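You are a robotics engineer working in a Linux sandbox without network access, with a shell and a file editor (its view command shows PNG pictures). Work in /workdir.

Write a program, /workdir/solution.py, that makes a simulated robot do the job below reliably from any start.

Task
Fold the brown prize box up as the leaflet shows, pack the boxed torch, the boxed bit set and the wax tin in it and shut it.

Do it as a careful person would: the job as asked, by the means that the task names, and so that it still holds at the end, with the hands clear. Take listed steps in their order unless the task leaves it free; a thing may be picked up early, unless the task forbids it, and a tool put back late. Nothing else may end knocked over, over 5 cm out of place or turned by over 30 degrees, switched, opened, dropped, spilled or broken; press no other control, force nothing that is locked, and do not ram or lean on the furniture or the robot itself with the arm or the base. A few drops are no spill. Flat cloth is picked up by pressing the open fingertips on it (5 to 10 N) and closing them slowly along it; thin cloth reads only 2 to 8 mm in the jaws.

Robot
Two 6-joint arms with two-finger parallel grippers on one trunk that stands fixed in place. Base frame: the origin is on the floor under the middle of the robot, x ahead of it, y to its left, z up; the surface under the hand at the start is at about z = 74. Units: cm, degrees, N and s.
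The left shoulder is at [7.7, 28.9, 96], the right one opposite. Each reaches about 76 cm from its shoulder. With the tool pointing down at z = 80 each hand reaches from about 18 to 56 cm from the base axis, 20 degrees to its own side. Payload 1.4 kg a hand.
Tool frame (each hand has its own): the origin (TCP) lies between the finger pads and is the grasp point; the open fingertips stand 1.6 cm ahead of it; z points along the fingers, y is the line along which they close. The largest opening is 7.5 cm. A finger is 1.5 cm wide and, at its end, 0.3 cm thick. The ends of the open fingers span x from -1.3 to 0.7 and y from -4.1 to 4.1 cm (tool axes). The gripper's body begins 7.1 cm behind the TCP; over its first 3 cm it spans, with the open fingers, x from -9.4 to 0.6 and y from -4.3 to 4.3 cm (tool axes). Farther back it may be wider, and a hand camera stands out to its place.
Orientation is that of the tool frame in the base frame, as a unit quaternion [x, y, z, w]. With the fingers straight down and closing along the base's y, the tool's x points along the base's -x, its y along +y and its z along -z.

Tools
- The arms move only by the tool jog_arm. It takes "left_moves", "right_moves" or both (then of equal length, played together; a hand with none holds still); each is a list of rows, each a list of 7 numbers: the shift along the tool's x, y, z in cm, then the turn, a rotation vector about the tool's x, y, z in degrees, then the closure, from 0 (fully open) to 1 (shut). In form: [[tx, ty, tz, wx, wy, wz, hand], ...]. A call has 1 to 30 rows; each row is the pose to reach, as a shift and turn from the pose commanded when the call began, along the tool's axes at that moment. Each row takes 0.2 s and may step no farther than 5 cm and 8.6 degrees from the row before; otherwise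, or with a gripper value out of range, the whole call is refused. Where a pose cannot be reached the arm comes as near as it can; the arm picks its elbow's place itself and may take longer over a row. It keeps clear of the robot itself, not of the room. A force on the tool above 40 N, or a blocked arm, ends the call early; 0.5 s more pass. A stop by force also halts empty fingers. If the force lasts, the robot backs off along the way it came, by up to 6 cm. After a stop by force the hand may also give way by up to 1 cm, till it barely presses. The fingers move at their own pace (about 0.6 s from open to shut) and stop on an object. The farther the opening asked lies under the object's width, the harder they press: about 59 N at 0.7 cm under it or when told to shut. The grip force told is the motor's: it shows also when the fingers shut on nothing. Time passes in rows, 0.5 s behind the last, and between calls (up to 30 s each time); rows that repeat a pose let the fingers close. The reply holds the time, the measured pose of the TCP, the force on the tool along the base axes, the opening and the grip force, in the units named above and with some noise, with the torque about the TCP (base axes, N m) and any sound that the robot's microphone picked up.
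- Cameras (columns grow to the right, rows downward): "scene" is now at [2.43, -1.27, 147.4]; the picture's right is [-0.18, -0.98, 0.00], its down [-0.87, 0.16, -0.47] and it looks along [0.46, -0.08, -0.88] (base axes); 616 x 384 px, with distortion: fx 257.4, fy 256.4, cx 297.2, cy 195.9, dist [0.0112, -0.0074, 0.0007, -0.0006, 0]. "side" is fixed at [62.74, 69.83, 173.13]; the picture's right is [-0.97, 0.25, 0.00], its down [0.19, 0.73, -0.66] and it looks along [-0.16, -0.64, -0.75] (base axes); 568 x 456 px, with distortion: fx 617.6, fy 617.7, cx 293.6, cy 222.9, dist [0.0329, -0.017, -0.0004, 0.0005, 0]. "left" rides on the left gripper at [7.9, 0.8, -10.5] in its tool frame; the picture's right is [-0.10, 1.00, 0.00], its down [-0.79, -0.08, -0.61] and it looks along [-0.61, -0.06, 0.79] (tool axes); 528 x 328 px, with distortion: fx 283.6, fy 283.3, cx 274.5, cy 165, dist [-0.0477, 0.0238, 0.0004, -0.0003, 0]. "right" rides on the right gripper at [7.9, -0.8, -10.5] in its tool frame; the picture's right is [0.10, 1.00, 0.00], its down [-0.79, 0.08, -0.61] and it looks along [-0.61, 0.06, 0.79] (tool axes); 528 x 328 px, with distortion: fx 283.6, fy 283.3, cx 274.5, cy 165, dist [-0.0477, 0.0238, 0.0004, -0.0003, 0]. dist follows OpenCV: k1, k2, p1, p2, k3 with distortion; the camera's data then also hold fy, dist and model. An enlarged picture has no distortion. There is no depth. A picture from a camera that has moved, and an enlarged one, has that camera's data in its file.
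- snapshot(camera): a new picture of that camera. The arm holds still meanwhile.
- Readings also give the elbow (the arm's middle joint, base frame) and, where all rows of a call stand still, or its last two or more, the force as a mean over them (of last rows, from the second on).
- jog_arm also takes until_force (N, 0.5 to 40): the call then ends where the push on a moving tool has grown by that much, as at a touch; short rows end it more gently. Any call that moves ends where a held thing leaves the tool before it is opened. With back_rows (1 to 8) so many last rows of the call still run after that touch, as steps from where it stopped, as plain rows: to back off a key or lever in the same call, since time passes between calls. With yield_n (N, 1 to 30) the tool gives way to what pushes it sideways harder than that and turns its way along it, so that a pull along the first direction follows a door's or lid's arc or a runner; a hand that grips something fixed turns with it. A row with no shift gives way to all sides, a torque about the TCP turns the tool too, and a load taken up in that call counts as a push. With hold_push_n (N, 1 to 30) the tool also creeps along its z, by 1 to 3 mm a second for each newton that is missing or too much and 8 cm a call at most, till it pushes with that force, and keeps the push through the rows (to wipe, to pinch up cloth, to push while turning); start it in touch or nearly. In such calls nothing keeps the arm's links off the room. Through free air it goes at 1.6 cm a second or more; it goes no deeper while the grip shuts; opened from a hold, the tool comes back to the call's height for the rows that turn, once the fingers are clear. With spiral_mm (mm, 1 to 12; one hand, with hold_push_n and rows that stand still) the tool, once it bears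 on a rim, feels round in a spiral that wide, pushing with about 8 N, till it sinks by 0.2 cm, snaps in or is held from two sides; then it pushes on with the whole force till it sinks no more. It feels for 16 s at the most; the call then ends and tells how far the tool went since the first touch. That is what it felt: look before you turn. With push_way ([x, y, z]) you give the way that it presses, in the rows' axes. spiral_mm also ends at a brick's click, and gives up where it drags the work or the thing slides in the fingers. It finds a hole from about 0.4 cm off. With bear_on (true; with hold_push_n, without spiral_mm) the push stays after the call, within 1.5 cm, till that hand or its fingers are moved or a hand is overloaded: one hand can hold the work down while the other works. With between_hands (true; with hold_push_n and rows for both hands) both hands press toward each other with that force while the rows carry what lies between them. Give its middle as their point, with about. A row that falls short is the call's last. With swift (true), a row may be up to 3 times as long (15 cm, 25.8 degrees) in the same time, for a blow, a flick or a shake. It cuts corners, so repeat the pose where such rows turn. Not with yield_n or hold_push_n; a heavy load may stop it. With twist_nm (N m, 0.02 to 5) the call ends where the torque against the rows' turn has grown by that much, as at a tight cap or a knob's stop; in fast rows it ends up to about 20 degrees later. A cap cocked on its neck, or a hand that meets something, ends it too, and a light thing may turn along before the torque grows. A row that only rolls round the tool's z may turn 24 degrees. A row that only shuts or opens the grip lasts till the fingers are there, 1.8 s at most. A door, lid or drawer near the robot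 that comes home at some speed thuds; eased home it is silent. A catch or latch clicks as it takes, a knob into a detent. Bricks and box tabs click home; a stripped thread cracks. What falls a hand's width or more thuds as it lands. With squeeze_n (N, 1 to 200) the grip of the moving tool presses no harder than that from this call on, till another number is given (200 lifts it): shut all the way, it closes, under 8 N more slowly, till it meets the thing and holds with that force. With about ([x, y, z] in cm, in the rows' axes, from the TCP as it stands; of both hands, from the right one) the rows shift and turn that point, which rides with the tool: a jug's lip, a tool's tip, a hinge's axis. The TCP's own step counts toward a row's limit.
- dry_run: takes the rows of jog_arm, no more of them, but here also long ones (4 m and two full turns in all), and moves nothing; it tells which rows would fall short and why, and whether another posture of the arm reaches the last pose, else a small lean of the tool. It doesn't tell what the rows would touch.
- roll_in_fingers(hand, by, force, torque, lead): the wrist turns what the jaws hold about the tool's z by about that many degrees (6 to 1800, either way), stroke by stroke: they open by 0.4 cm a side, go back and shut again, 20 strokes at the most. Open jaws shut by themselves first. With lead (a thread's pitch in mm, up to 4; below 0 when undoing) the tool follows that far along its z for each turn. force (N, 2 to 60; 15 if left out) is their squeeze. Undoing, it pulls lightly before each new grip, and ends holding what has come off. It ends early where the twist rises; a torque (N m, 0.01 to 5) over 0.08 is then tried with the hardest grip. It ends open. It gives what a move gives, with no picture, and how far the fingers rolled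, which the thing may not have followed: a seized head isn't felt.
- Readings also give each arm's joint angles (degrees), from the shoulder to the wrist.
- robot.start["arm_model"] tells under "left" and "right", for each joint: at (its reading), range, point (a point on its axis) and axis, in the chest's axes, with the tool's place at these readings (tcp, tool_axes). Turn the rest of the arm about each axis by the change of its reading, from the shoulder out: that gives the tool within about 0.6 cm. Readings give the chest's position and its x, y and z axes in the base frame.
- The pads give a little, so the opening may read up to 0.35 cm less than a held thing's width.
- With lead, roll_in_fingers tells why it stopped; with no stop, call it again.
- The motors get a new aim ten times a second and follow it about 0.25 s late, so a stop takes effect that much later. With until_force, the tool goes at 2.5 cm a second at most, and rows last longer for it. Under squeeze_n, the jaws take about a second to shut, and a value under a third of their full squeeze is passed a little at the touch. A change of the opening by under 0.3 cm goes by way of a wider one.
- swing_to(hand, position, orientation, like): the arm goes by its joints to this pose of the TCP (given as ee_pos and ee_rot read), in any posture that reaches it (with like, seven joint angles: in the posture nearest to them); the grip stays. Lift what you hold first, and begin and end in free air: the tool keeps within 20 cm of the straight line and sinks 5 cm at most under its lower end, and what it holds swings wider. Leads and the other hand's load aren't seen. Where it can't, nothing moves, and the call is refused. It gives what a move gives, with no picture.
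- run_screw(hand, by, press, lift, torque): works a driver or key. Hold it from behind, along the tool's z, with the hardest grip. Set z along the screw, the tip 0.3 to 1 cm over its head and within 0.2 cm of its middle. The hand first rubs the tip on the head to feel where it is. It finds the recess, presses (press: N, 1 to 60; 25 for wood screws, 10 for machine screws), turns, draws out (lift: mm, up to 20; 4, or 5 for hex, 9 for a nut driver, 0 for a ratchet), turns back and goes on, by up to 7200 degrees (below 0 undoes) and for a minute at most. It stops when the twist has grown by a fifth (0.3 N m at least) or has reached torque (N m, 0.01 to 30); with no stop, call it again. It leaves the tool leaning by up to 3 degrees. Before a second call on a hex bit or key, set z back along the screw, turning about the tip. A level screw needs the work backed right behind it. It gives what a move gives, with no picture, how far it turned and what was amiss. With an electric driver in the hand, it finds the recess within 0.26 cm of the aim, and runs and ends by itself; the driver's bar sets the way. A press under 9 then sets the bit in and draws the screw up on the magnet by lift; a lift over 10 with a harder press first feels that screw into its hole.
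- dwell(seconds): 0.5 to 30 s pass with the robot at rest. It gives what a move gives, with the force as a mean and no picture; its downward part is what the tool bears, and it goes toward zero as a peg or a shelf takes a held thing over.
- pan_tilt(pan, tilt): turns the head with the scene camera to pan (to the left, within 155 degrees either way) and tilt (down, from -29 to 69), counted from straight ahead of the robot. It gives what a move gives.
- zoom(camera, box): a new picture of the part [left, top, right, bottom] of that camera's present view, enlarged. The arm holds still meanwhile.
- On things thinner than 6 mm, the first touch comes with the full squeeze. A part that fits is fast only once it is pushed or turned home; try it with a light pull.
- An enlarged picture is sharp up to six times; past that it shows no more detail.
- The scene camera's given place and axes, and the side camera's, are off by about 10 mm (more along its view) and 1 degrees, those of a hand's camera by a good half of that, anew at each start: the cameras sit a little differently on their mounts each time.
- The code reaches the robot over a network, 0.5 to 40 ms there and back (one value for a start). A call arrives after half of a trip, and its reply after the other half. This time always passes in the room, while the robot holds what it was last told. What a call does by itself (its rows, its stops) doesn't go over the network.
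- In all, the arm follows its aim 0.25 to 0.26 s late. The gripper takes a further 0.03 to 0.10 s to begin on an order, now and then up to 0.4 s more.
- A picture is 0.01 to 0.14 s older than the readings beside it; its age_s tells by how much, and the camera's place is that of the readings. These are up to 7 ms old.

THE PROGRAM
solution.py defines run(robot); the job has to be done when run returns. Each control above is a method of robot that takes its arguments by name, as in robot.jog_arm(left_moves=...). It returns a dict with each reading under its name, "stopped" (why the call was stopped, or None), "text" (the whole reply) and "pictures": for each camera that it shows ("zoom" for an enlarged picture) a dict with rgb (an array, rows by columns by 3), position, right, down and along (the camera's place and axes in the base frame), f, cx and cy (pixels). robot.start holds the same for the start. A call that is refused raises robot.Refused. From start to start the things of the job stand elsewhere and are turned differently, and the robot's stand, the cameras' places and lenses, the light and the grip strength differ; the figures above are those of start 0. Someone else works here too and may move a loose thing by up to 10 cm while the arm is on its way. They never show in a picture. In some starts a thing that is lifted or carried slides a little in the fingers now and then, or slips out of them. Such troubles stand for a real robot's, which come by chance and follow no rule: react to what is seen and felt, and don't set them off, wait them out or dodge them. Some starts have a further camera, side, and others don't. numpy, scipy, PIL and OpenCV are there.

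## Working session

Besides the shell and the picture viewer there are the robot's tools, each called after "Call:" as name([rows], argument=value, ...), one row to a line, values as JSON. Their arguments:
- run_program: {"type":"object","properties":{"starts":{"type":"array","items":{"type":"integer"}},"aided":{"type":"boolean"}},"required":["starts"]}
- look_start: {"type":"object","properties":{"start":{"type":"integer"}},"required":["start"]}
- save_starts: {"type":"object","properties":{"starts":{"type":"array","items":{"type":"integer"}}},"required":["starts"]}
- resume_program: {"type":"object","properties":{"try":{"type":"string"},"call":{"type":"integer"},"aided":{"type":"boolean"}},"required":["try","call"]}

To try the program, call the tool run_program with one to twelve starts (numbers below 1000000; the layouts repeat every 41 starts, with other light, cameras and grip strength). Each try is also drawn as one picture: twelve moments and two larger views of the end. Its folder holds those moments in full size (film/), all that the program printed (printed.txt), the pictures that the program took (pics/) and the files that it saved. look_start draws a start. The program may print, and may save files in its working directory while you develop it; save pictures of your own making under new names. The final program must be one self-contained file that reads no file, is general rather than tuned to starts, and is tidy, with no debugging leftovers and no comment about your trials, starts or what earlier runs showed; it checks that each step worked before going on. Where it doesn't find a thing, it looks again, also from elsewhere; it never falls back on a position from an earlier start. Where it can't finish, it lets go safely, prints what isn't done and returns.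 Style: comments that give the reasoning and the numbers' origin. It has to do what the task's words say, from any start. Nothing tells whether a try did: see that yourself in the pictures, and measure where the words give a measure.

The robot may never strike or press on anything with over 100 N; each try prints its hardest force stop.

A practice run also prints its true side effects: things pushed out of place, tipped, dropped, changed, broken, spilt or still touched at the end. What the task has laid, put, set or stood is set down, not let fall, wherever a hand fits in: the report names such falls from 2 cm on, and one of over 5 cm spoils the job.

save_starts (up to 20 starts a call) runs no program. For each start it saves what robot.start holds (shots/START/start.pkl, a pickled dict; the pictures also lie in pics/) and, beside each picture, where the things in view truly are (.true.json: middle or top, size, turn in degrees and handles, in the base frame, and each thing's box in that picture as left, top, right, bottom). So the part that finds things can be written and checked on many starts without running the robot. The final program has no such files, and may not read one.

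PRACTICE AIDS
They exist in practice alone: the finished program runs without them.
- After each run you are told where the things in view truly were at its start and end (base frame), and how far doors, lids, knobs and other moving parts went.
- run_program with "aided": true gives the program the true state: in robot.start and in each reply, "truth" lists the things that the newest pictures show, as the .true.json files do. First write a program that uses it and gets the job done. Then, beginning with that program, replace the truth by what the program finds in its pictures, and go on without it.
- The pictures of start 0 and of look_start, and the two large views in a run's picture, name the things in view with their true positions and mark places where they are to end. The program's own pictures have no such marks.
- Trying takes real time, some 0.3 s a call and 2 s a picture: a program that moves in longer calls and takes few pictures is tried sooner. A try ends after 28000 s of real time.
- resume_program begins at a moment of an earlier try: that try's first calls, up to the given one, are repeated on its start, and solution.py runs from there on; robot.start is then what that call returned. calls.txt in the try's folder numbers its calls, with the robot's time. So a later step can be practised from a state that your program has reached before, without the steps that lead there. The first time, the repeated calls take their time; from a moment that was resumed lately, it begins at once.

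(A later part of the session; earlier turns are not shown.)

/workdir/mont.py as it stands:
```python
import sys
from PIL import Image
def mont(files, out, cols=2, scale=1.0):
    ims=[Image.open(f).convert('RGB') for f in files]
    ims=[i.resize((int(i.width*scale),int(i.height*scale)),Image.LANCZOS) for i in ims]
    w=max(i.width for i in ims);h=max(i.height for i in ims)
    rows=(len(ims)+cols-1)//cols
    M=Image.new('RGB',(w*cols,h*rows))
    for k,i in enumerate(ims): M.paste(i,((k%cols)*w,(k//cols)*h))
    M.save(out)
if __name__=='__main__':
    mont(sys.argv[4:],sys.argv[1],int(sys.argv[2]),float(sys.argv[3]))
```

View /workdir/tmp/a.png

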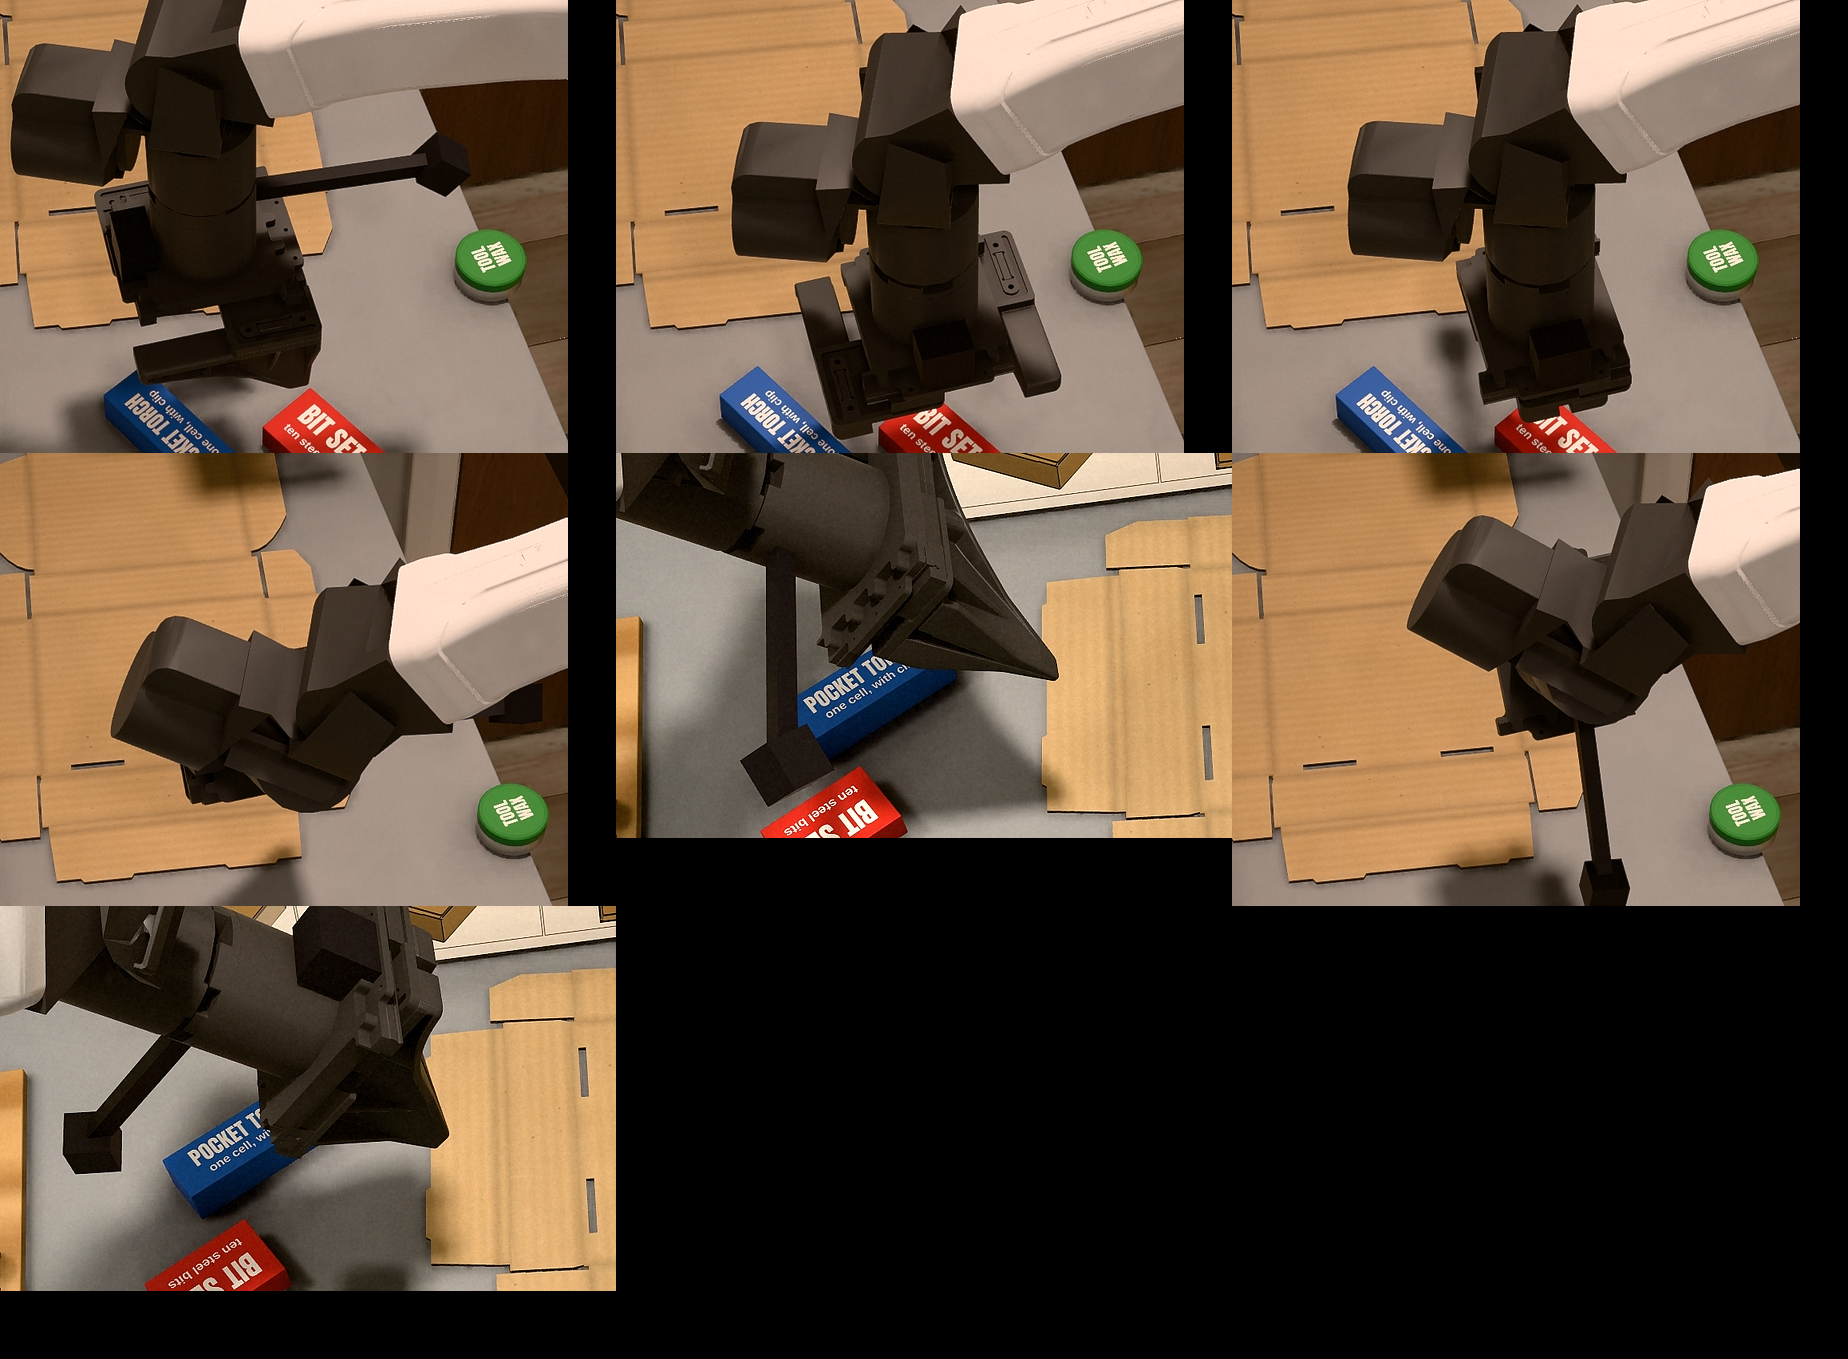

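```bash
mkdir -p /workdir/dev && cd /workdir && cat > dev/kin.py <<'EOF'
import numpy as np
from scipy.spatial.transform import Rotation as Rot
def rot(axis, deg):
    a=np.asarray(axis,float); a=a/np.linalg.norm(a); t=np.radians(deg)
    K=np.array([[0,-a[2],a[1]],[a[2],0,-a[0]],[-a[1],a[0],0]])
    return np.eye(3)+np.sin(t)*K+(1-np.cos(t))*K@K
RX=lambda a:rot([1,0,0],a)
RY=lambda a:rot([0,1,0],a)
RZ=lambda a:rot([0,0,1],a)
DOWN=np.diag([-1.,1,-1])
def rotvec(R): return np.degrees(Rot.from_matrix(R).as_rotvec())
def from_rotvec(w): return Rot.from_rotvec(np.radians(w)).as_matrix()
USED=[0,1,3,4,5,6]
class Kin:
    def __init__(s,start,h):
        m=start['arm_model'][h]; c=np.array([0,0,96.])
        s.at=np.array(m['at'])[USED]; s.range=np.array(m['range'])[USED]
        s.pt=np.array(m['point'])[USED]+c; s.ax=np.array(m['axis'])[USED]
        s.tcp=np.array(m['tcp'])+c; s.R0=Rot.from_matrix(np.array(m['tool_axes']).T).as_matrix()
    def chain(s,q):
        R=np.eye(3);t=np.zeros(3);P=[];A=[]
        for i in range(6):
            P.append(R@s.pt[i]+t);A.append(R@s.ax[i])
            Ri=rot(s.ax[i],q[i]-s.at[i]); t=t+R@(s.pt[i]-Ri@s.pt[i]); R=R@Ri
        return R@s.tcp+t,R@s.R0,np.array(P),np.array(A)
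    def fk(s,q): return s.chain(q)[:2]
    def jac(s,q):
        p,R,P,A=s.chain(q)
        return np.vstack([np.radians(np.cross(A,p-P)).T,A.T])
    def ik(s,p,R,q):
        q=np.array(q,float)
        for _ in range(50):
            p1,R1=s.fk(q); e=np.r_[p-p1,rotvec(R@R1.T)]
            if np.abs(e).max()<1e-5:break
            J=s.jac(q); d=np.linalg.solve(J.T@J+1e-5*np.eye(6),J.T@e)
            q+=d*min(1,20/np.abs(d).max())
        return q
EOF
cat > tmp/k.py <<'EOF'
import sys,pickle;sys.path.insert(0,'dev')
from kin import *
np.set_printoptions(precision=3,suppress=True,linewidth=150)
for s in (0,5,9):
  st=pickle.load(open(f'shots/{s}/start.pkl','rb'))
  for h in ('left','right'):
    k=Kin(st,h); p,R,P,A=k.chain([0,0,90,0,90,0])
    print(s,h,p,R.T.ravel(),st[h+'_ee_pos'],st[h+'_ee_rot'],k.tcp)
    if s==0: print(np.c_[P,A])
EOF
python3 tmp/k.py
```

```text
0 left [ 56.534  29.997 124.002] [-0. -0. -1.  0.  1. -0.  1. -0. -0.] [32.08, 10.2, 95.24] [0.001, 1.0, 0.0, 0.007] [32.07 10.2  95.25]
[[  6.     30.     91.91    0.      0.     -1.   ]
 [  8.     29.996  96.     -0.      1.      0.   ]
 [  7.999  30.    122.404  -0.      1.     -0.   ]
 [ 32.497  29.992 128.401  -0.      1.     -0.   ]
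 [ 39.896  29.997 132.35    0.     -0.      1.   ]
 [ 43.428  30.    128.398  -1.      0.      0.   ]]
0 right [ 56.529 -30.012 124.009] [-0. -0. -1.  0.  1. -0.  1. -0. -0.] [28.09, -18.17, 101.05] [0.001, 1.0, 0.006, 0.003] [ 28.07 -18.16 101.05]
[[  6.    -30.     91.91    0.      0.      1.   ]
 [  8.001 -29.998  96.      0.      1.      0.   ]
 [  7.999 -29.996 122.395   0.      1.      0.   ]
 [ 32.497 -29.998 128.404   0.      1.      0.   ]
 [ 39.903 -30.002 132.359  -0.      0.     -1.   ]
 [ 43.428 -30.    128.408   1.     -0.     -0.   ]]
5 left [ 56.529  30.01  124.004] [-0.  0. -1. -0.  1.  0.  1.  0. -0.] [31.33, 12.11, 99.1] [0.001, 1.0, -0.01, 0.008] [31.32 12.09 99.09]
5 right [ 56.526 -30.008 124.002] [ 0. -0. -1.  0.  1. -0.  1. -0.  0.] [30.93, -13.02, 95.3] [0.0, 1.0, 0.012, 0.007] [ 30.92 -13.02  95.3 ]
9 left [ 56.528  30.    123.996] [-0.  0. -1. -0.  1.  0.  1.  0. -0.] [27.6, -0.52, 95.33] [0.002, 1.0, -0.003, 0.01] [27.59 -0.53 95.34]
9 right [ 56.531 -30.001 123.992] [-0.  0. -1.  0.  1.  0.  1. -0. -0.] [24.25, -36.42, 95.04] [-0.008, 1.0, 0.002, 0.01] [ 24.23 -36.43  95.05]
```

```bash
cd /workdir && cat > dev/kin.py <<'EOF'
import numpy as np
from scipy.spatial.transform import Rotation as Rot
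def RX(a):
    c,s=np.cos(np.radians(a)),np.sin(np.radians(a)); return np.array([[1,0,0],[0,c,-s],[0,s,c]])
def RY(a):
    c,s=np.cos(np.radians(a)),np.sin(np.radians(a)); return np.array([[c,0,s],[0,1,0],[-s,0,c]])
def RZ(a):
    c,s=np.cos(np.radians(a)),np.sin(np.radians(a)); return np.array([[c,-s,0],[s,c,0],[0,0,1]])
DOWN=np.diag([-1.,1,-1])
def V(*a): return np.array(a,float)
def rotvec(R): return np.degrees(Rot.from_matrix(R).as_rotvec())
def from_rotvec(w): return Rot.from_rotvec(np.radians(w)).as_matrix()
TOOL0=np.array([[0,0,1],[0,1,0],[-1,0,0.]])
LIMITS=np.array([[-140,140],[-88,118],[2,175],[-88,88],[-88,88],[-118,118]])
FORE=np.hypot(24.5,6.0); BEND=np.degrees(np.arctan2(6.0,24.5))
def chain(side,q):
    R=RZ(q[0]); P=[V(6,30*side,96)]; A=[V(0,0,1),R[:,1],R[:,1],R[:,1]]
    P.append(P[0]+2*R[:,0]); R=R@RY(q[1])
    P.append(P[1]+26.4*R[:,2]); R=R@RY(q[2]-90)
    P.append(P[2]+R@V(24.5,0,6)); R=R@RY(q[3])
    P.append(P[3]+7.4*R[:,0]); A.append(R[:,2]); R=R@RZ(q[4])
    P.append(P[4]); A.append(R[:,0]); R=R@RX(q[5])@TOOL0
    return P[4]+R@V(4.4,0,16.63),R,np.array(P),np.array(A)
def fk(side,q): return chain(side,q)[:2]
def jac(side,q):
    p,R,P,A=chain(side,q)
    return np.vstack([np.radians(np.cross(A,p-P)).T,A.T])
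def ik(side,p,R):
    w=p-R@V(4.4,0,16.63)-V(6,30*side,96)
    q0=np.degrees(np.arctan2(w[1],w[0]))
    M=RZ(-q0)@R@TOOL0.T
    pitch=np.degrees(np.arctan2(-M[2,0],M[0,0]))
    q4=np.degrees(np.arcsin(np.clip(M[1,0],-1,1))); q5=np.degrees(np.arctan2(-M[1,2],M[1,1]))
    r=np.hypot(w[0],w[1])-2-7.4*np.cos(np.radians(pitch)); z=w[2]+7.4*np.sin(np.radians(pitch))
    d=np.hypot(r,z)
    e=np.arccos(np.clip((d*d-26.4**2-FORE**2)/(2*26.4*FORE),-1,1))
    q1=np.degrees(np.arctan2(r,z)-np.arctan2(FORE*np.sin(e),26.4+FORE*np.cos(e)))
    q2=np.degrees(e)+BEND
    return V(q0,q1,q2,pitch-q1-q2+90,q4,q5)
def margin(q): return min((q-LIMITS[:,0]).min(),(LIMITS[:,1]-q).min(),q[2]-BEND-8)
def readq(side,a):
    return V(-side*a[0],a[1],a[3],a[4],side*(a[5]-90),-side*a[6])
EOF
cat > dev/e1.py <<'EOF'
import pickle
def run(robot):
    s=robot.start; log=[]
    SIDE={'left':1,'right':-1}
    cmd={h:(np.array(s[h+'_ee_pos']), Rot.from_quat(s[h+'_ee_rot']).as_matrix()) for h in SIDE}
    def rec(kind,r,**k):
        log.append(dict(kind=kind,cmd=dict(cmd),r=r,**k)); return r
    def swing(h,p,R):
        r=robot.swing_to(hand=h,position=list(map(float,p)),orientation=Rot.from_matrix(R).as_quat().tolist())
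        cmd[h]=(V(*p),R); rec('swing',r,h=h)
    def go(h,p,R,g):
        p0,R0=cmd[h]
        d=R0.T@(np.array(p)-p0); w=rotvec(R0.T@R)
        n=int(max(np.linalg.norm(d)/3,np.linalg.norm(w)/8,1))+1
        rows=[[*(d*k/n),*(w*k/n),g] for k in range(1,n+1)]
        r=robot.jog_arm(**{h+'_moves':rows+[rows[-1]]*3})
        cmd[h]=(V(*p),R); rec('go',r,h=h)
    swing('left',[25,32,100],DOWN); swing('right',[20,-45,102],DOWN)
    r=rec('pan',robot.pan_tilt(pan=-20,tilt=55)); print(list(r['pictures']))
    c=rec('snap',robot.snapshot(camera='scene'))['pictures']['scene']
    def zoomat(P,w):
        d=np.array(P)-c['position']
        u=c['cx']+c['f']*d@c['right']/(d@c['along']); v=c['cy']+c['f']*d@c['down']/(d@c['along'])
        H,W=c['rgb'].shape[:2]
        rec('zoom',robot.zoom(camera='scene',box=[u-w/2,v-w/2*H/W,u+w/2,v+w/2*H/W]))
    zoomat([48,-21,74],190);zoomat([49,-10,74],115);zoomat([46,-32,74],115)
    # silhouettes: view direction along tool x / y
    P=V(36,-5,102); v=P-c['position']; v/=np.linalg.norm(v)
    z=np.cross(v,[0,0,1]); z/=np.linalg.norm(z); z=from_rotvec(v*0)@z
    x=-v; R1=np.c_[x,np.cross(z,x),z]
    for R in (R1@RZ(180),R1@RZ(90),R1@RZ(-90),R1):
        q=ik(1,P,R); print(np.round(q),margin(q))
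        if margin(q)>0:
            swing('left',P,R); go('left',P,R,0.8); zoomat(P-4*z,120); zoomat(P,50)
    swing('left',[25,32,100],DOWN)
    rng=np.random.default_rng(0)
    swing('right',[45,-15,92],DOWN)
    for i in range(14):
        R=RZ(rng.uniform(-60,60))@RX(rng.uniform(-20,20))@RY(rng.uniform(-25,10))@DOWN
        p=V(47,-15,88)+rng.uniform(-1,1,3)*V(5,8,4)
        go('right',p,R,0); rec('hand',robot.snapshot(camera='right'))
    for g in (0.5,0.8,1):
        go('right',p,R,g); rec('hand',robot.snapshot(camera='right'))
    go('right',[45,-15,85],DOWN,1)
    for i in range(12): go('right',[45,-15,85-0.2*i],DOWN,1)
    for i in range(12): go('right',[45,-15,82.8+0.2*i],DOWN,1)
    pickle.dump(log,open('log.pkl','wb'))
EOF
cat dev/kin.py dev/e1.py > solution.py; cat > tmp/k.py <<'EOF'
import sys,pickle;sys.path.insert(0,'dev')
from kin import *
np.set_printoptions(precision=2,suppress=True,linewidth=150)
for s in (0,9):
  st=pickle.load(open(f'shots/{s}/start.pkl','rb'))
  for h,sd in (('left',1),('right',-1)):
    print(ik(sd,V(*st[h+'_ee_pos']),Rot.from_quat(st[h+'_ee_rot']).as_matrix()),readq(sd,st['arm_model'][h]['at']))
q=V(20,30,70,40,-35,80);print(ik(1,*fk(1,q)))
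EOF
python3 tmp/k.py
```

```text
[-33.22  19.68  87.55  72.09   0.44 -33.1 ] [-33.25  19.63  87.58  72.09   0.49 -33.17]
[23.77  3.66 93.82 81.93  0.49 23.88] [23.81  3.71 93.79 81.99  0.52 23.87]
[-49.86  28.17  75.21  75.62   0.65 -49.62] [-49.86  28.13  75.24  75.58   0.61 -49.6 ]
[-16.05  -8.63 119.11  68.5    0.55 -16.96] [-16.05  -8.68 119.12  68.52   0.5  -16.93]
[ 20.  30.  70.  40. -35.  80.]
```

Call:
run_program(starts=[0], aided=true)

```text
start 0: the program ran to its end; ended at 90 s after 76 calls; force stops 0; side effects: none; picture: runs/004_start0/film.png
truly, at the start (base frame, cm): brown prize box middle [49.1, -15.5, 74.1], turned 173.0 degrees; boxed torch middle [52.1, 10.9, 75.3], turned -61.0 degrees; brown prize box inside top [49.0, -15.7, 74.3], turned 173.0 degrees; boxed bit set middle [43.3, 13.5, 75.0], turned 120.0 degrees; wax tin middle [28.7, 2.6, 75.0], turned -83.0 degrees; brown prize box right front ear middle [39.6, -4.5, 74.1], turned to -0.0 degrees (shut 90.0, open 0.0); steel ball middle [42.3, 27.0, 75.9], turned -90.0 degrees; brown prize box right back ear middle [37.3, -23.9, 74.1], turned to 0.0 degrees (shut 90.0, open 0.0); brown prize box right side middle [38.4, -14.3, 74.1], turned to 0.0 degrees (shut 90.0, open 0.0); steel ball middle [42.3, 31.0, 75.9], turned -90.0 degrees; teal cell middle [46.5, 28.8, 75.7], turned -90.0 degrees; brown prize box inner wall middle [50.8, -1.2, 74.1], turned to 0.0 degrees (shut 90.0, open 0.0); brown prize box wall top middle [50.5, -3.5, 74.1], turned to 0.0 degrees (shut 90.0, open 0.0); thumb nut middle [35.2, 34.5, 74.6], turned -90.0 degrees; brown prize box front wall middle [50.2, -5.9, 74.1], turned to -0.0 degrees (shut 90.0, open 0.0); brown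 prize box right lid wing middle [37.1, -33.5, 74.1], turned to 0.0 degrees (shut 90.0, open 0.0)
truly, at the end (base frame, cm): brown prize box middle [49.1, -15.5, 74.1], turned 173.0 degrees; boxed torch middle [52.1, 10.9, 75.3], turned -61.0 degrees; brown prize box inside top [49.0, -15.7, 74.3], turned 173.0 degrees; boxed bit set middle [43.3, 13.5, 75.0], turned 120.0 degrees; wax tin middle [28.7, 2.6, 75.0], turned -83.0 degrees; brown prize box right side middle [38.4, -14.3, 74.1], turned to 0.0 degrees (shut 90.0, open 0.0); brown prize box right front ear middle [39.6, -4.5, 74.1], turned to -0.0 degrees (shut 90.0, open 0.0); brown prize box front wall middle [50.2, -5.9, 74.1], turned to -0.0 degrees (shut 90.0, open 0.0); brown prize box right back ear middle [37.3, -23.9, 74.1], turned to 0.0 degrees (shut 90.0, open 0.0); brown prize box back wall middle [47.9, -25.2, 74.1], turned to -0.0 degrees (shut 90.0, open 0.0); brown prize box wall top middle [50.5, -3.5, 74.1], turned to 0.0 degrees (shut 90.0, open 0.0); brown prize box inner wall middle [50.8, -1.2, 74.1], turned to 0.0 degrees (shut 90.0, open 0.0); brown prize box left side middle [59.7, -16.8, 74.1], turned to 0.0 degrees (shut 90.0, open 0.0); brown prize box left front ear middle [60.8, -7.0, 74.1], turned to -0.0 degrees (shut 90.0, open 0.0); brown prize box right lid wing middle [37.1, -33.5, 74.1], turned to 0.0 degrees (shut 90.0, open 0.0); brown prize box left back ear middle [58.5, -26.4, 74.1], turned to 0.0 degrees (shut 90.0, open 0.0)
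truly, parts that move: brown prize box right front ear turns from 90 (shut) to 0 (open) degrees: -0 at the start, -0 to -0 on the way, -0 at the end; brown prize box right back ear turns from 90 (shut) to 0 (open) degrees: 0 at the start, 0 to 0 on the way, 0 at the end; brown prize box right side turns from 90 (shut) to 0 (open) degrees: 0 at the start, 0 to 0 on the way, 0 at the end; brown prize box inner wall turns from 90 (shut) to 0 (open) degrees: 0 at the start, 0 to 0 on the way, 0 at the end; brown prize box wall top turns from 90 (shut) to 0 (open) degrees: 0 at the start, 0 to 0 on the way, 0 at the end; brown prize box front wall turns from 90 (shut) to 0 (open) degrees: -0 at the start, -0 to -0 on the way, -0 at the end; brown prize box right lid wing turns from 90 (shut) to 0 (open) degrees: 0 at the start, 0 to 0 on the way, 0 at the end; brown prize box back wall turns from 90 (shut) to 0 (open) degrees: -0 at the start, -0 to -0 on the way, -0 at the end
[]
[-33.  11. 133. -54. -61.  36.] 26.639646265439232
[-28.  23. 119. -52. -66. -54.] 22.357419440268245
[-33.  22. 139. -70. -61. 126.] -7.5325473804666245
[ -29.   32.  125.  -67.  -65. -144.] -26.46745261953339
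```

```bash
cd /workdir; d=$(ls -d runs/* | tail -1); ls $d; python3 mont.py tmp/a.png 3 1 $d/pics/*zoom.png $(ls $d/pics/*right.png | tail -5)
```

```text
calls.txt
film
film.png
log.pkl
pics
printed.txt
solution.py
```

View /workdir/tmp/a.png

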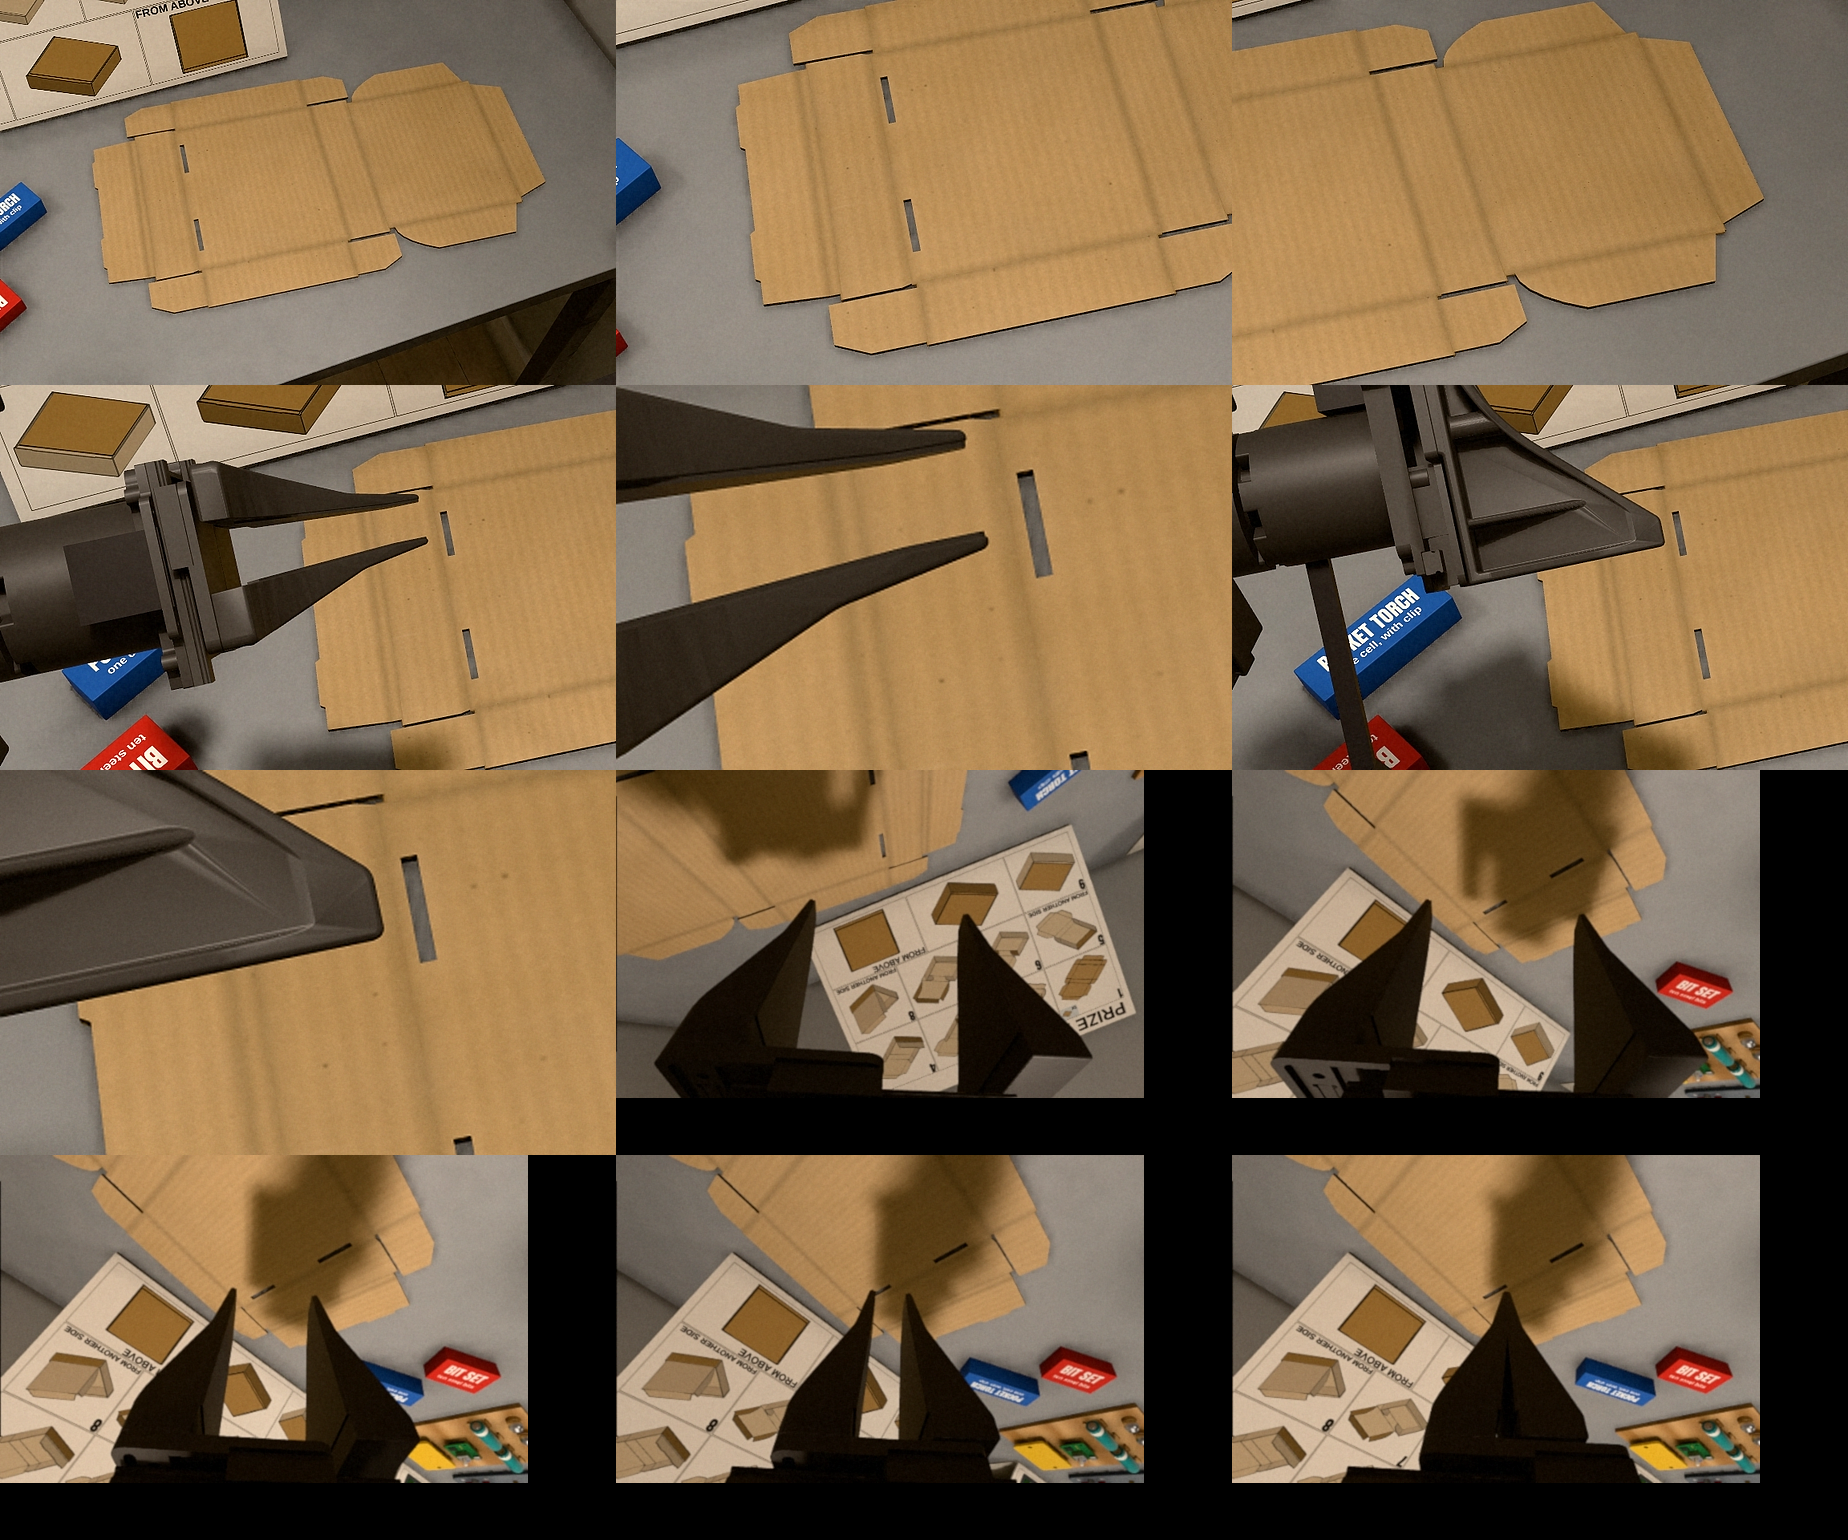

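```bash
cd /workdir && cat > tmp/a1.py <<'EOF'
import sys,pickle,cv2;sys.path.insert(0,'dev')
from kin import *
np.set_printoptions(precision=2,suppress=True,linewidth=170)
L=pickle.load(open('runs/004_start0/log.pkl','rb'))
Z=[l for l in L if l['kind']=='zoom']
def proj(c,P):
    d=P-c['position'];z=d@c['along']
    return np.stack([c['cx']+c['f']*(d@c['right'])/z,c['cy']+c.get('fy',c['f'])*(d@c['down'])/z],-1)
def rect(c,O,ex,ey,xr,yr,s):
    xs=np.arange(xr[0],xr[1],1/s);ys=np.arange(yr[0],yr[1],1/s)
    P=O+xs[None,:,None]*ex+ys[:,None,None]*ey
    uv=proj(c,P).astype(np.float32)
    im=cv2.remap(c['rgb'],uv[...,0],uv[...,1],cv2.INTER_CUBIC)
    im=(255*(im/255.)**0.6).astype(np.uint8)
    for x in range(xr[0],xr[1]):
        for y in range(yr[0],yr[1]):
            cv2.circle(im,(int((x-xr[0])*s),int((y-yr[0])*s)),2 if (x%5==0 and y%5==0) else 1,(255,0,0) if x==0 or y==0 else (0,255,255),-1)
    return im
ims=[]
for i,ax in ((3,1),(5,0)):
    k=[j for j,l in enumerate(L) if l is Z[i]][0]
    r=L[k-1]['r'];p=V(*r['left_ee_pos']);R=Rot.from_quat(r['left_ee_rot']).as_matrix()
    ims.append(rect(Z[i]['r']['pictures']['zoom'],p,R[:,2],R[:,ax],(-16,4),(-9,7),36))
cv2.imwrite('tmp/a.png',np.hstack(ims)[...,::-1])
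prev=None
for l in L:
    if l['kind'] in('go','swing') and l['h']=='right':
        r=l['r'];qc=ik(-1,*l['cmd']['right']);q=readq(-1,r['right_joint angles'])
        J=jac(-1,q);F=V(*r.get('right_mean force',r['right_force']));T=V(*r['right_torque'])
        tau=np.degrees(J[:3]).T@F/100+J[3:].T@T
        print(l['kind'][0],np.round(qc-prev,0) if prev is not None else '',qc-q,-tau,V(*r['right_ee_pos'])-l['cmd']['right'][0]);prev=qc
print([ (l['r']['right_opening']) for l in L if l['kind']=='go'][15:20])
print(Z[0]['r'].keys(), [l for l in L if l['kind']=='hand'][0]['r'].keys())
EOF
python3 tmp/a1.py
```

```text
s  [-0.09 -0.55  0.49  1.06  0.3  -0.39] [-0.46  0.22  1.08  0.8  -0.23 -0.03] [ 0.5  -0.45 -0.03]
s [ 58.  52. -47.  -5.   0.  58.] [-0.43  0.91 -1.1   0.39 -0.2   0.27] [-0.35 -0.53 -1.69 -1.63 -0.16  0.13] [-0.31  0.32  0.2 ]
g [ 15. -22.  38. -36. -15.  -7.] [ 0.24 -1.05  0.57 -0.73 -0.47 -0.45] [-0.18  0.79  2.48  1.78 -0.08 -0.04] [-0.09 -0.04 -0.51]
g [-13.  41. -53.  26.  23.  -4.] [-0.26 -0.17  1.38 -0.6   0.56 -0.25] [-0.28  0.1  -0.08 -0.18 -0.04 -0.05] [0.19 0.17 0.4 ]
g [ 16. -16.  23.  -1. -27. -15.] [ 0.26 -1.22  0.66 -0.11 -0.6  -0.29] [-0.7   1.04  2.92  2.57 -0.11  0.02] [ 0.07 -0.02 -0.65]
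g [ -7. -20.  28. -19.  -2.  57.] [-0.22 -0.98  0.48 -0.48 -0.44  0.44] [-0.74  0.63  2.34  1.73 -0.31 -0.21] [-0.21  0.19 -0.48]
g [ -8.  47. -77.  53.  18. -42.] [ -1.77  11.16 -14.24  13.64   4.61 -15.12] [-0.36 -1.48 -2.27 -2.35 -0.1   0.07] [-3.33 -0.08  0.36]
g [ -1. -38.  70. -63.  -0. -11.] [ -5.37  11.01 -23.    20.37  12.82 -14.94] [ 0.03  0.28  1.82  1.3  -0.12 -0.1 ] [-3.15  0.37 -1.09]
g [ -7.  17. -26.  33.  21.  17.] [ -3.46  22.23 -38.96  33.87   5.82 -15.61] [-0.84 -0.48 -1.75 -1.24 -0.21  0.13] [-2.89  1.19 -1.21]
g [  1.  -7.   3. -11. -24. -11.] [ -3.87  19.37 -34.76  22.93   8.41 -15.92] [-0.02 -0.19  0.76  0.75 -0.1  -0.1 ] [-5.18  0.13 -1.02]
g [  5. -11.  32. -22.  14.  68.] [ -6.     8.79 -20.88  23.44  11.79 -15.98] [ 0.33  0.34  1.22  0.71  0.18 -0.1 ] [-1.12  1.01 -1.84]
g [ -4.  22. -41.  31. -23. -36.] [ -3.06  19.75 -34.99  22.86   4.7  -16.83] [ 0.39 -1.13 -2.95 -2.06 -0.01  0.24] [-3.91  0.62 -0.32]
g [  5. -22.  27. -19.  -5.  -7.] [ -6.2   11.51 -22.68  13.25  10.06 -19.82] [-0.45  0.55  1.94  1.33 -0.16 -0.19] [-4.55  0.93 -1.52]
g [ -2. -17.  22. -13.  21.  30.] [-10.61  11.18 -22.53  19.27  16.45 -18.53] [ 0.25  0.41  1.86  1.15  0.14 -0.2 ] [-3.57  1.64 -2.28]
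g [ -4.  16. -25.  16.  14. -32.] [ -6.57  20.24 -33.94  28.99  11.77 -16.8 ] [-0.47 -0.79 -2.14 -1.28 -0.17  0.08] [-3.95  1.33 -1.3 ]
g [  9.  18. -28.  25. -16. -55.] [ -4.57  19.16 -34.49  25.46   7.26 -17.51] [ 0.6  -1.1  -2.73 -1.92  0.05 -0.11] [-3.81  0.93 -1.02]
g [0. 0. 0. 0. 0. 0.] [ -4.57  19.16 -34.49  25.56   7.26 -17.51] [ 0.27 -0.3  -0.82 -0.59  0.02 -0.08] [-3.81  0.93 -1.02]
g [0. 0. 0. 0. 0. 0.] [ -4.57  19.16 -34.49  25.56   7.26 -17.51] [ 0.23 -0.27 -0.81 -0.6  -0.   -0.05] [-3.81  0.93 -1.02]
g [0. 0. 0. 0. 0. 0.] [ -4.57  19.16 -34.49  25.56   7.26 -17.51] [ 0.26 -0.32 -0.81 -0.56 -0.01 -0.09] [-3.8   0.94 -1.02]
g [ -5.  -5.  20. -16.   2.  49.] [ -4.63  14.69 -28.22  23.83   7.4  -16.23] [-0.29  0.68  2.19  1.53 -0.04 -0.13] [-2.85  1.28 -1.77]
g [0. 0. 0. 0. 0. 0.] [ -4.63  14.69 -28.22  23.83   7.3  -16.23] [-0.28  0.51  1.64  1.16 -0.05 -0.1 ] [-2.85  1.27 -1.77]
g [ 0.  0.  0. -0.  0.  0.] [ -4.53  14.8  -28.05  23.75   7.3  -16.23] [-0.34  0.74  1.47  0.85 -0.07 -0.08] [-2.76  1.29 -1.56]
g [ 0.  0.  0. -0.  0.  0.] [ -4.53  14.91 -27.78  23.67   7.3  -16.23] [-0.19  0.7   1.13  0.57 -0.04 -0.06] [-2.66  1.32 -1.41]
g [ 0.  0.  0. -0.  0.  0.] [ -4.53  15.03 -27.62  23.49   7.3  -16.23] [-0.08  0.38  0.34  0.04  0.02 -0.01] [-2.61  1.31 -1.25]
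g [ 0.  0.  0. -0.  0.  0.] [ -4.43  15.15 -27.77  23.82   7.3  -16.23] [-0.21  0.91  1.17  0.48 -0.01 -0.03] [-2.54  1.3  -1.2 ]
g [ 0.  0.  0. -0.  0.  0.] [ -4.43  15.27 -27.61  23.75   7.3  -16.23] [-0.29  0.55  0.68  0.24 -0.11 -0.06] [-2.51  1.28 -1.07]
g [ 0.  0.  0. -0.  0.  0.] [ -4.43  15.29 -27.37  23.58   7.3  -16.23] [-0.16  0.41 -0.06 -0.33 -0.02  0.03] [-2.48  1.31 -0.95]
g [ 0.  0.  0. -0.  0.  0.] [ -4.43  15.32 -27.23  23.61   7.3  -16.23] [-0.09  0.56  0.24 -0.13 -0.02 -0.03] [-2.36  1.33 -0.8 ]
g [ 0.  0.  0. -0.  0.  0.] [ -4.43  15.14 -26.99  23.54   7.3  -16.23] [-0.21  0.64  0.14 -0.28 -0.05  0.02] [-2.29  1.37 -0.81]
g [ 0.  0.  0. -0.  0.  0.] [ -4.33  14.98 -26.76  23.48   7.3  -16.23] [-0.3   0.71  0.32 -0.16 -0.08  0.01] [-2.24  1.39 -0.77]
g [ 0.  0.  0. -0.  0.  0.] [ -4.33  14.81 -26.63  23.72   7.3  -16.23] [-0.35  0.82  0.46 -0.05 -0.11 -0.03] [-2.14  1.38 -0.82]
g [ 0.  0.  0. -0.  0.  0.] [ -4.33  14.75 -26.41  23.56   7.3  -16.23] [-0.3   0.92  0.65  0.06 -0.09 -0.06] [-2.12  1.39 -0.77]
g [0. 0. 0. 0. 0. 0.] [ -4.33  14.75 -26.41  23.56   7.3  -16.23] [-0.23  0.82  0.54 -0.01 -0.04 -0.03] [-2.13  1.38 -0.78]
g [ 0. -0. -0.  0.  0.  0.] [ -4.23  14.61 -26.63  23.92   7.3  -16.23] [-0.32  0.35  0.14 -0.08 -0.09 -0.04] [-2.13  1.37 -0.98]
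g [ 0. -0. -0.  0.  0.  0.] [ -4.23  14.48 -26.86  24.28   7.3  -16.23] [-0.26  0.42  0.59  0.32 -0.04 -0.04] [-2.13  1.36 -1.18]
g [ 0. -0. -0.  0.  0.  0.] [ -4.23  14.34 -27.09  24.64   7.3  -16.23] [-0.12  0.06  0.17  0.13 -0.04 -0.05] [-2.13  1.35 -1.37]
g [ 0. -0. -0.  0.  0.  0.] [ -4.23  14.22 -27.33  24.91   7.3  -16.23] [-0.11 -0.14 -0.09  0.04 -0.02 -0.01] [-2.17  1.35 -1.57]
g [ 0. -0. -0.  0.  0.  0.] [ -4.23  14.09 -27.57  24.98   7.3  -16.23] [-0.2  -0.19  0.41  0.52 -0.03 -0.06] [-2.26  1.3  -1.76]
g [ 0. -0. -0.  0.  0.  0.] [ -4.23  13.97 -27.81  25.25   7.3  -16.23] [ 0.04 -0.14  0.43  0.52  0.08 -0.06] [-2.3   1.28 -1.96]
g [ 0. -0. -0.  0.  0.  0.] [ -4.33  13.95 -28.07  25.22   7.3  -16.23] [ 0.06 -0.54  0.07  0.39  0.1  -0.02] [-2.46  1.23 -2.16]
g [ 0. -0. -0.  0.  0.  0.] [ -4.33  13.83 -28.32  25.09   7.3  -16.23] [ 0.04 -0.86 -0.24  0.28  0.12  0.01] [-2.63  1.16 -2.3 ]
g [ 0. -0. -0.  0.  0.  0.] [ -4.33  14.01 -28.58  25.17   7.3  -16.23] [-0.1  -0.65  0.28  0.64  0.04 -0.08] [-2.68  1.18 -2.38]
g [ 0. -0. -0.  0.  0.  0.] [ -4.43  14.2  -28.85  25.25   7.3  -16.33] [ 0.08 -0.73 -0.03  0.41  0.1   0.02] [-2.75  1.18 -2.37]
g [ 0. -0. -0.  0.  0.  0.] [ -4.43  14.39 -29.12  25.23   7.3  -16.33] [ 0.1  -0.95 -0.33  0.24  0.08  0.02] [-2.81  1.15 -2.35]
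[7.5, 3.81, 1.5, 0.0, 0.0]
dict_keys(['stopped', 'text', '3.24 times; it has an f, cx and cy of its own', 'truth', 'pictures']) dict_keys(['stopped', 'text', 'taken', 'truth', 'pictures'])
```

View /workdir/tmp/a.png

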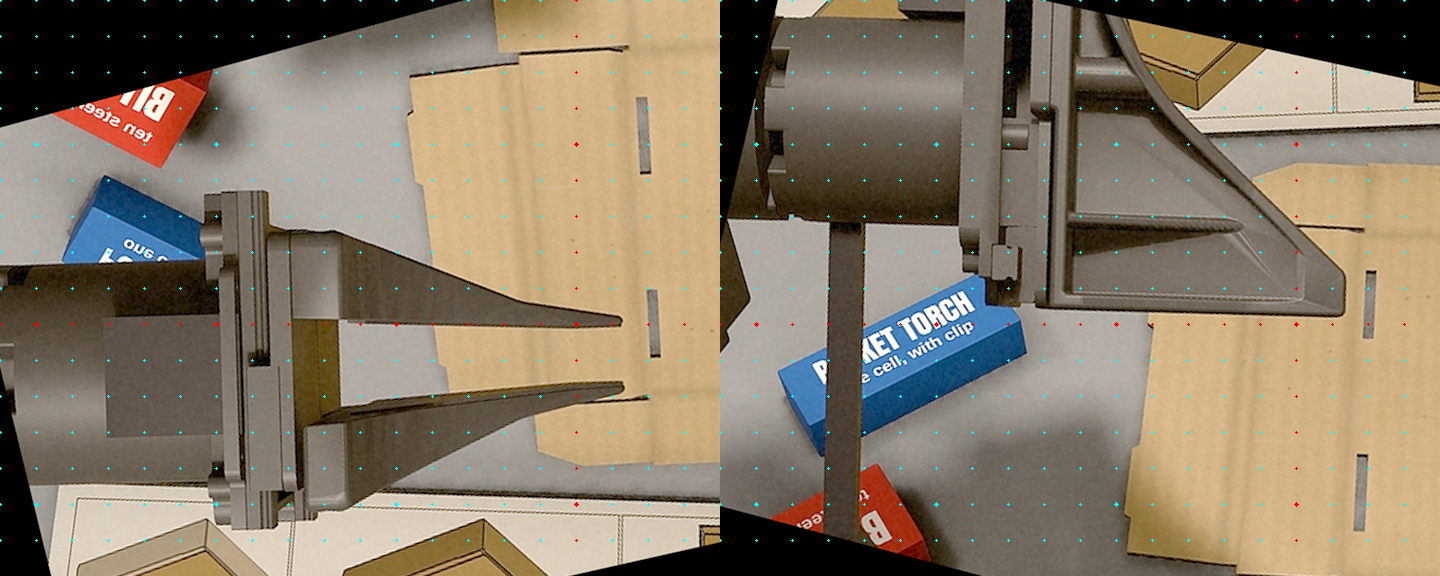

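```bash
cd /workdir && cat > tmp/a2.py <<'EOF'
exec(open('tmp/a1.py').read().split('ims=[]')[0])
c=Z[0]['r']['pictures']['zoom']
R=RZ(-6.8);O=V(49.1,-15.5,74.3)
def rect2(c,xr,yr,s):
    xs=np.arange(xr[0],xr[1],1/s);ys=np.arange(yr[0],yr[1],1/s)
    P=O+xs[None,:,None]*-R[:,1]+ys[:,None,None]*-R[:,0]
    uv=proj(c,P).astype(np.float32)
    return cv2.remap(c['rgb'],uv[...,0],uv[...,1],cv2.INTER_CUBIC)
ims=[rect2(Z[i]['r']['pictures']['zoom'],(-20,32),(-16,17),36) for i in range(3)]
im=ims[0].copy()
for j in (2,1):
    m=cv2.erode((ims[j].max(2)>0).astype(np.uint8),np.ones((9,9)))>0; im[m]=ims[j][m]
g=im.astype(float); g=np.clip((g-60)*1.7,0,255).astype(np.uint8)
cv2.imwrite('tmp/rect.png',im[...,::-1]);cv2.imwrite('tmp/a.png',g[...,::-1])
f=im.astype(float)+1; s=np.log(f[...,0]/f[...,2]); s=cv2.GaussianBlur(s,(0,0),1)
m=((s>0.5)&(f[...,0]>120)).astype(np.uint8)
cs,hh=cv2.findContours(m,cv2.RETR_LIST,cv2.CHAIN_APPROX_NONE)
for cc in sorted(cs,key=cv2.contourArea)[-6:]:
    p=cv2.approxPolyDP(cc,3,True)[:,0]/36+[-20,-16]
    print(cv2.contourArea(cc)/36**2,np.round(-p[:,::-1],2).tolist())
EOF
python3 tmp/a2.py
```

```text
0.011574074074074073 [[-7.44, 9.33], [-7.47, 9.14]]
0.014660493827160493 [[-7.47, 11.39], [-7.47, 11.14]]
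0.015817901234567902 [[-7.44, 10.83], [-7.47, 10.61]]
1.9371141975308641 [[8.67, 6.36], [7.58, 6.25], [4.86, 6.31], [4.78, 6.72], [8.36, 6.83], [8.64, 6.75]]
2.005787037037037 [[-1.14, 6.42], [-1.28, 6.31], [-4.69, 6.28], [-5.0, 6.39], [-5.06, 6.69], [-4.83, 6.86], [-1.28, 6.86]]
1083.1057098765432 [[10.0, 16.03], [8.64, 16.06], [8.19, 16.36], [5.14, 16.36], [4.92, 16.08], [1.31, 16.03], [-1.17, 16.08], [-1.67, 16.39], [-4.67, 16.39], [-5.06, 16.08], [-6.39, 16.08], [-6.56, 15.33], [-6.78, 11.64], [-7.25, 11.53], [-7.22, 7.81], [-7.08, 7.36], [-7.19, 7.0], [-7.47, 7.03], [-7.39, 10.06], [-7.5, 10.36], [-7.39, 10.33], [-7.53, 12.28], [-10.06, 12.31], [-11.08, 10.33], [-11.08, 7.06], [-11.31, 7.0], [-11.33, -8.06], [-11.14, -8.11], [-11.11, -11.0], [-10.14, -12.94], [-7.58, -12.94], [-7.44, -12.5], [-7.5, -8.11], [-7.28, -8.06], [-7.08, -8.92], [-7.14, -12.61], [-6.75, -12.69], [-6.81, -13.28], [-7.33, -13.39], [-7.94, -13.78], [-8.67, -14.53], [-9.39, -15.64], [-10.03, -16.94], [-10.06, -25.17], [-6.81, -26.56], [-6.83, -27.14], [-6.67, -27.28], [-6.25, -27.25], [-6.08, -27.44], [-4.92, -30.61], [8.5, -30.72], [9.67, -27.5], [10.28, -27.36], [10.25, -26.75], [13.44, -25.56], [13.67, -25.33], [13.67, -17.17], [12.25, -14.67], [11.31, -13.75], [10.31, -13.42], [10.22, -12.83], [10.72, -12.69], [10.75, -8.19], [11.06, -8.25], [11.11, -13.11], [13.67, -13.11], [14.72, -11.17], [14.72, -8.42], [14.92, -8.22], [14.94, -7.83], [14.92, 0.53], [15.06, 2.78], [14.94, 3.56], [14.97, 6.5], [14.94, 6.81], [14.72, 7.08], [14.75, 10.19], [13.75, 12.17], [12.22, 12.28], [11.14, 12.19], [11.11, 7.11], [11.03, 6.89], [10.72, 6.97], [10.89, 7.72], [10.86, 11.47], [10.53, 11.47], [10.42, 11.61], [10.19, 15.22]]
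```

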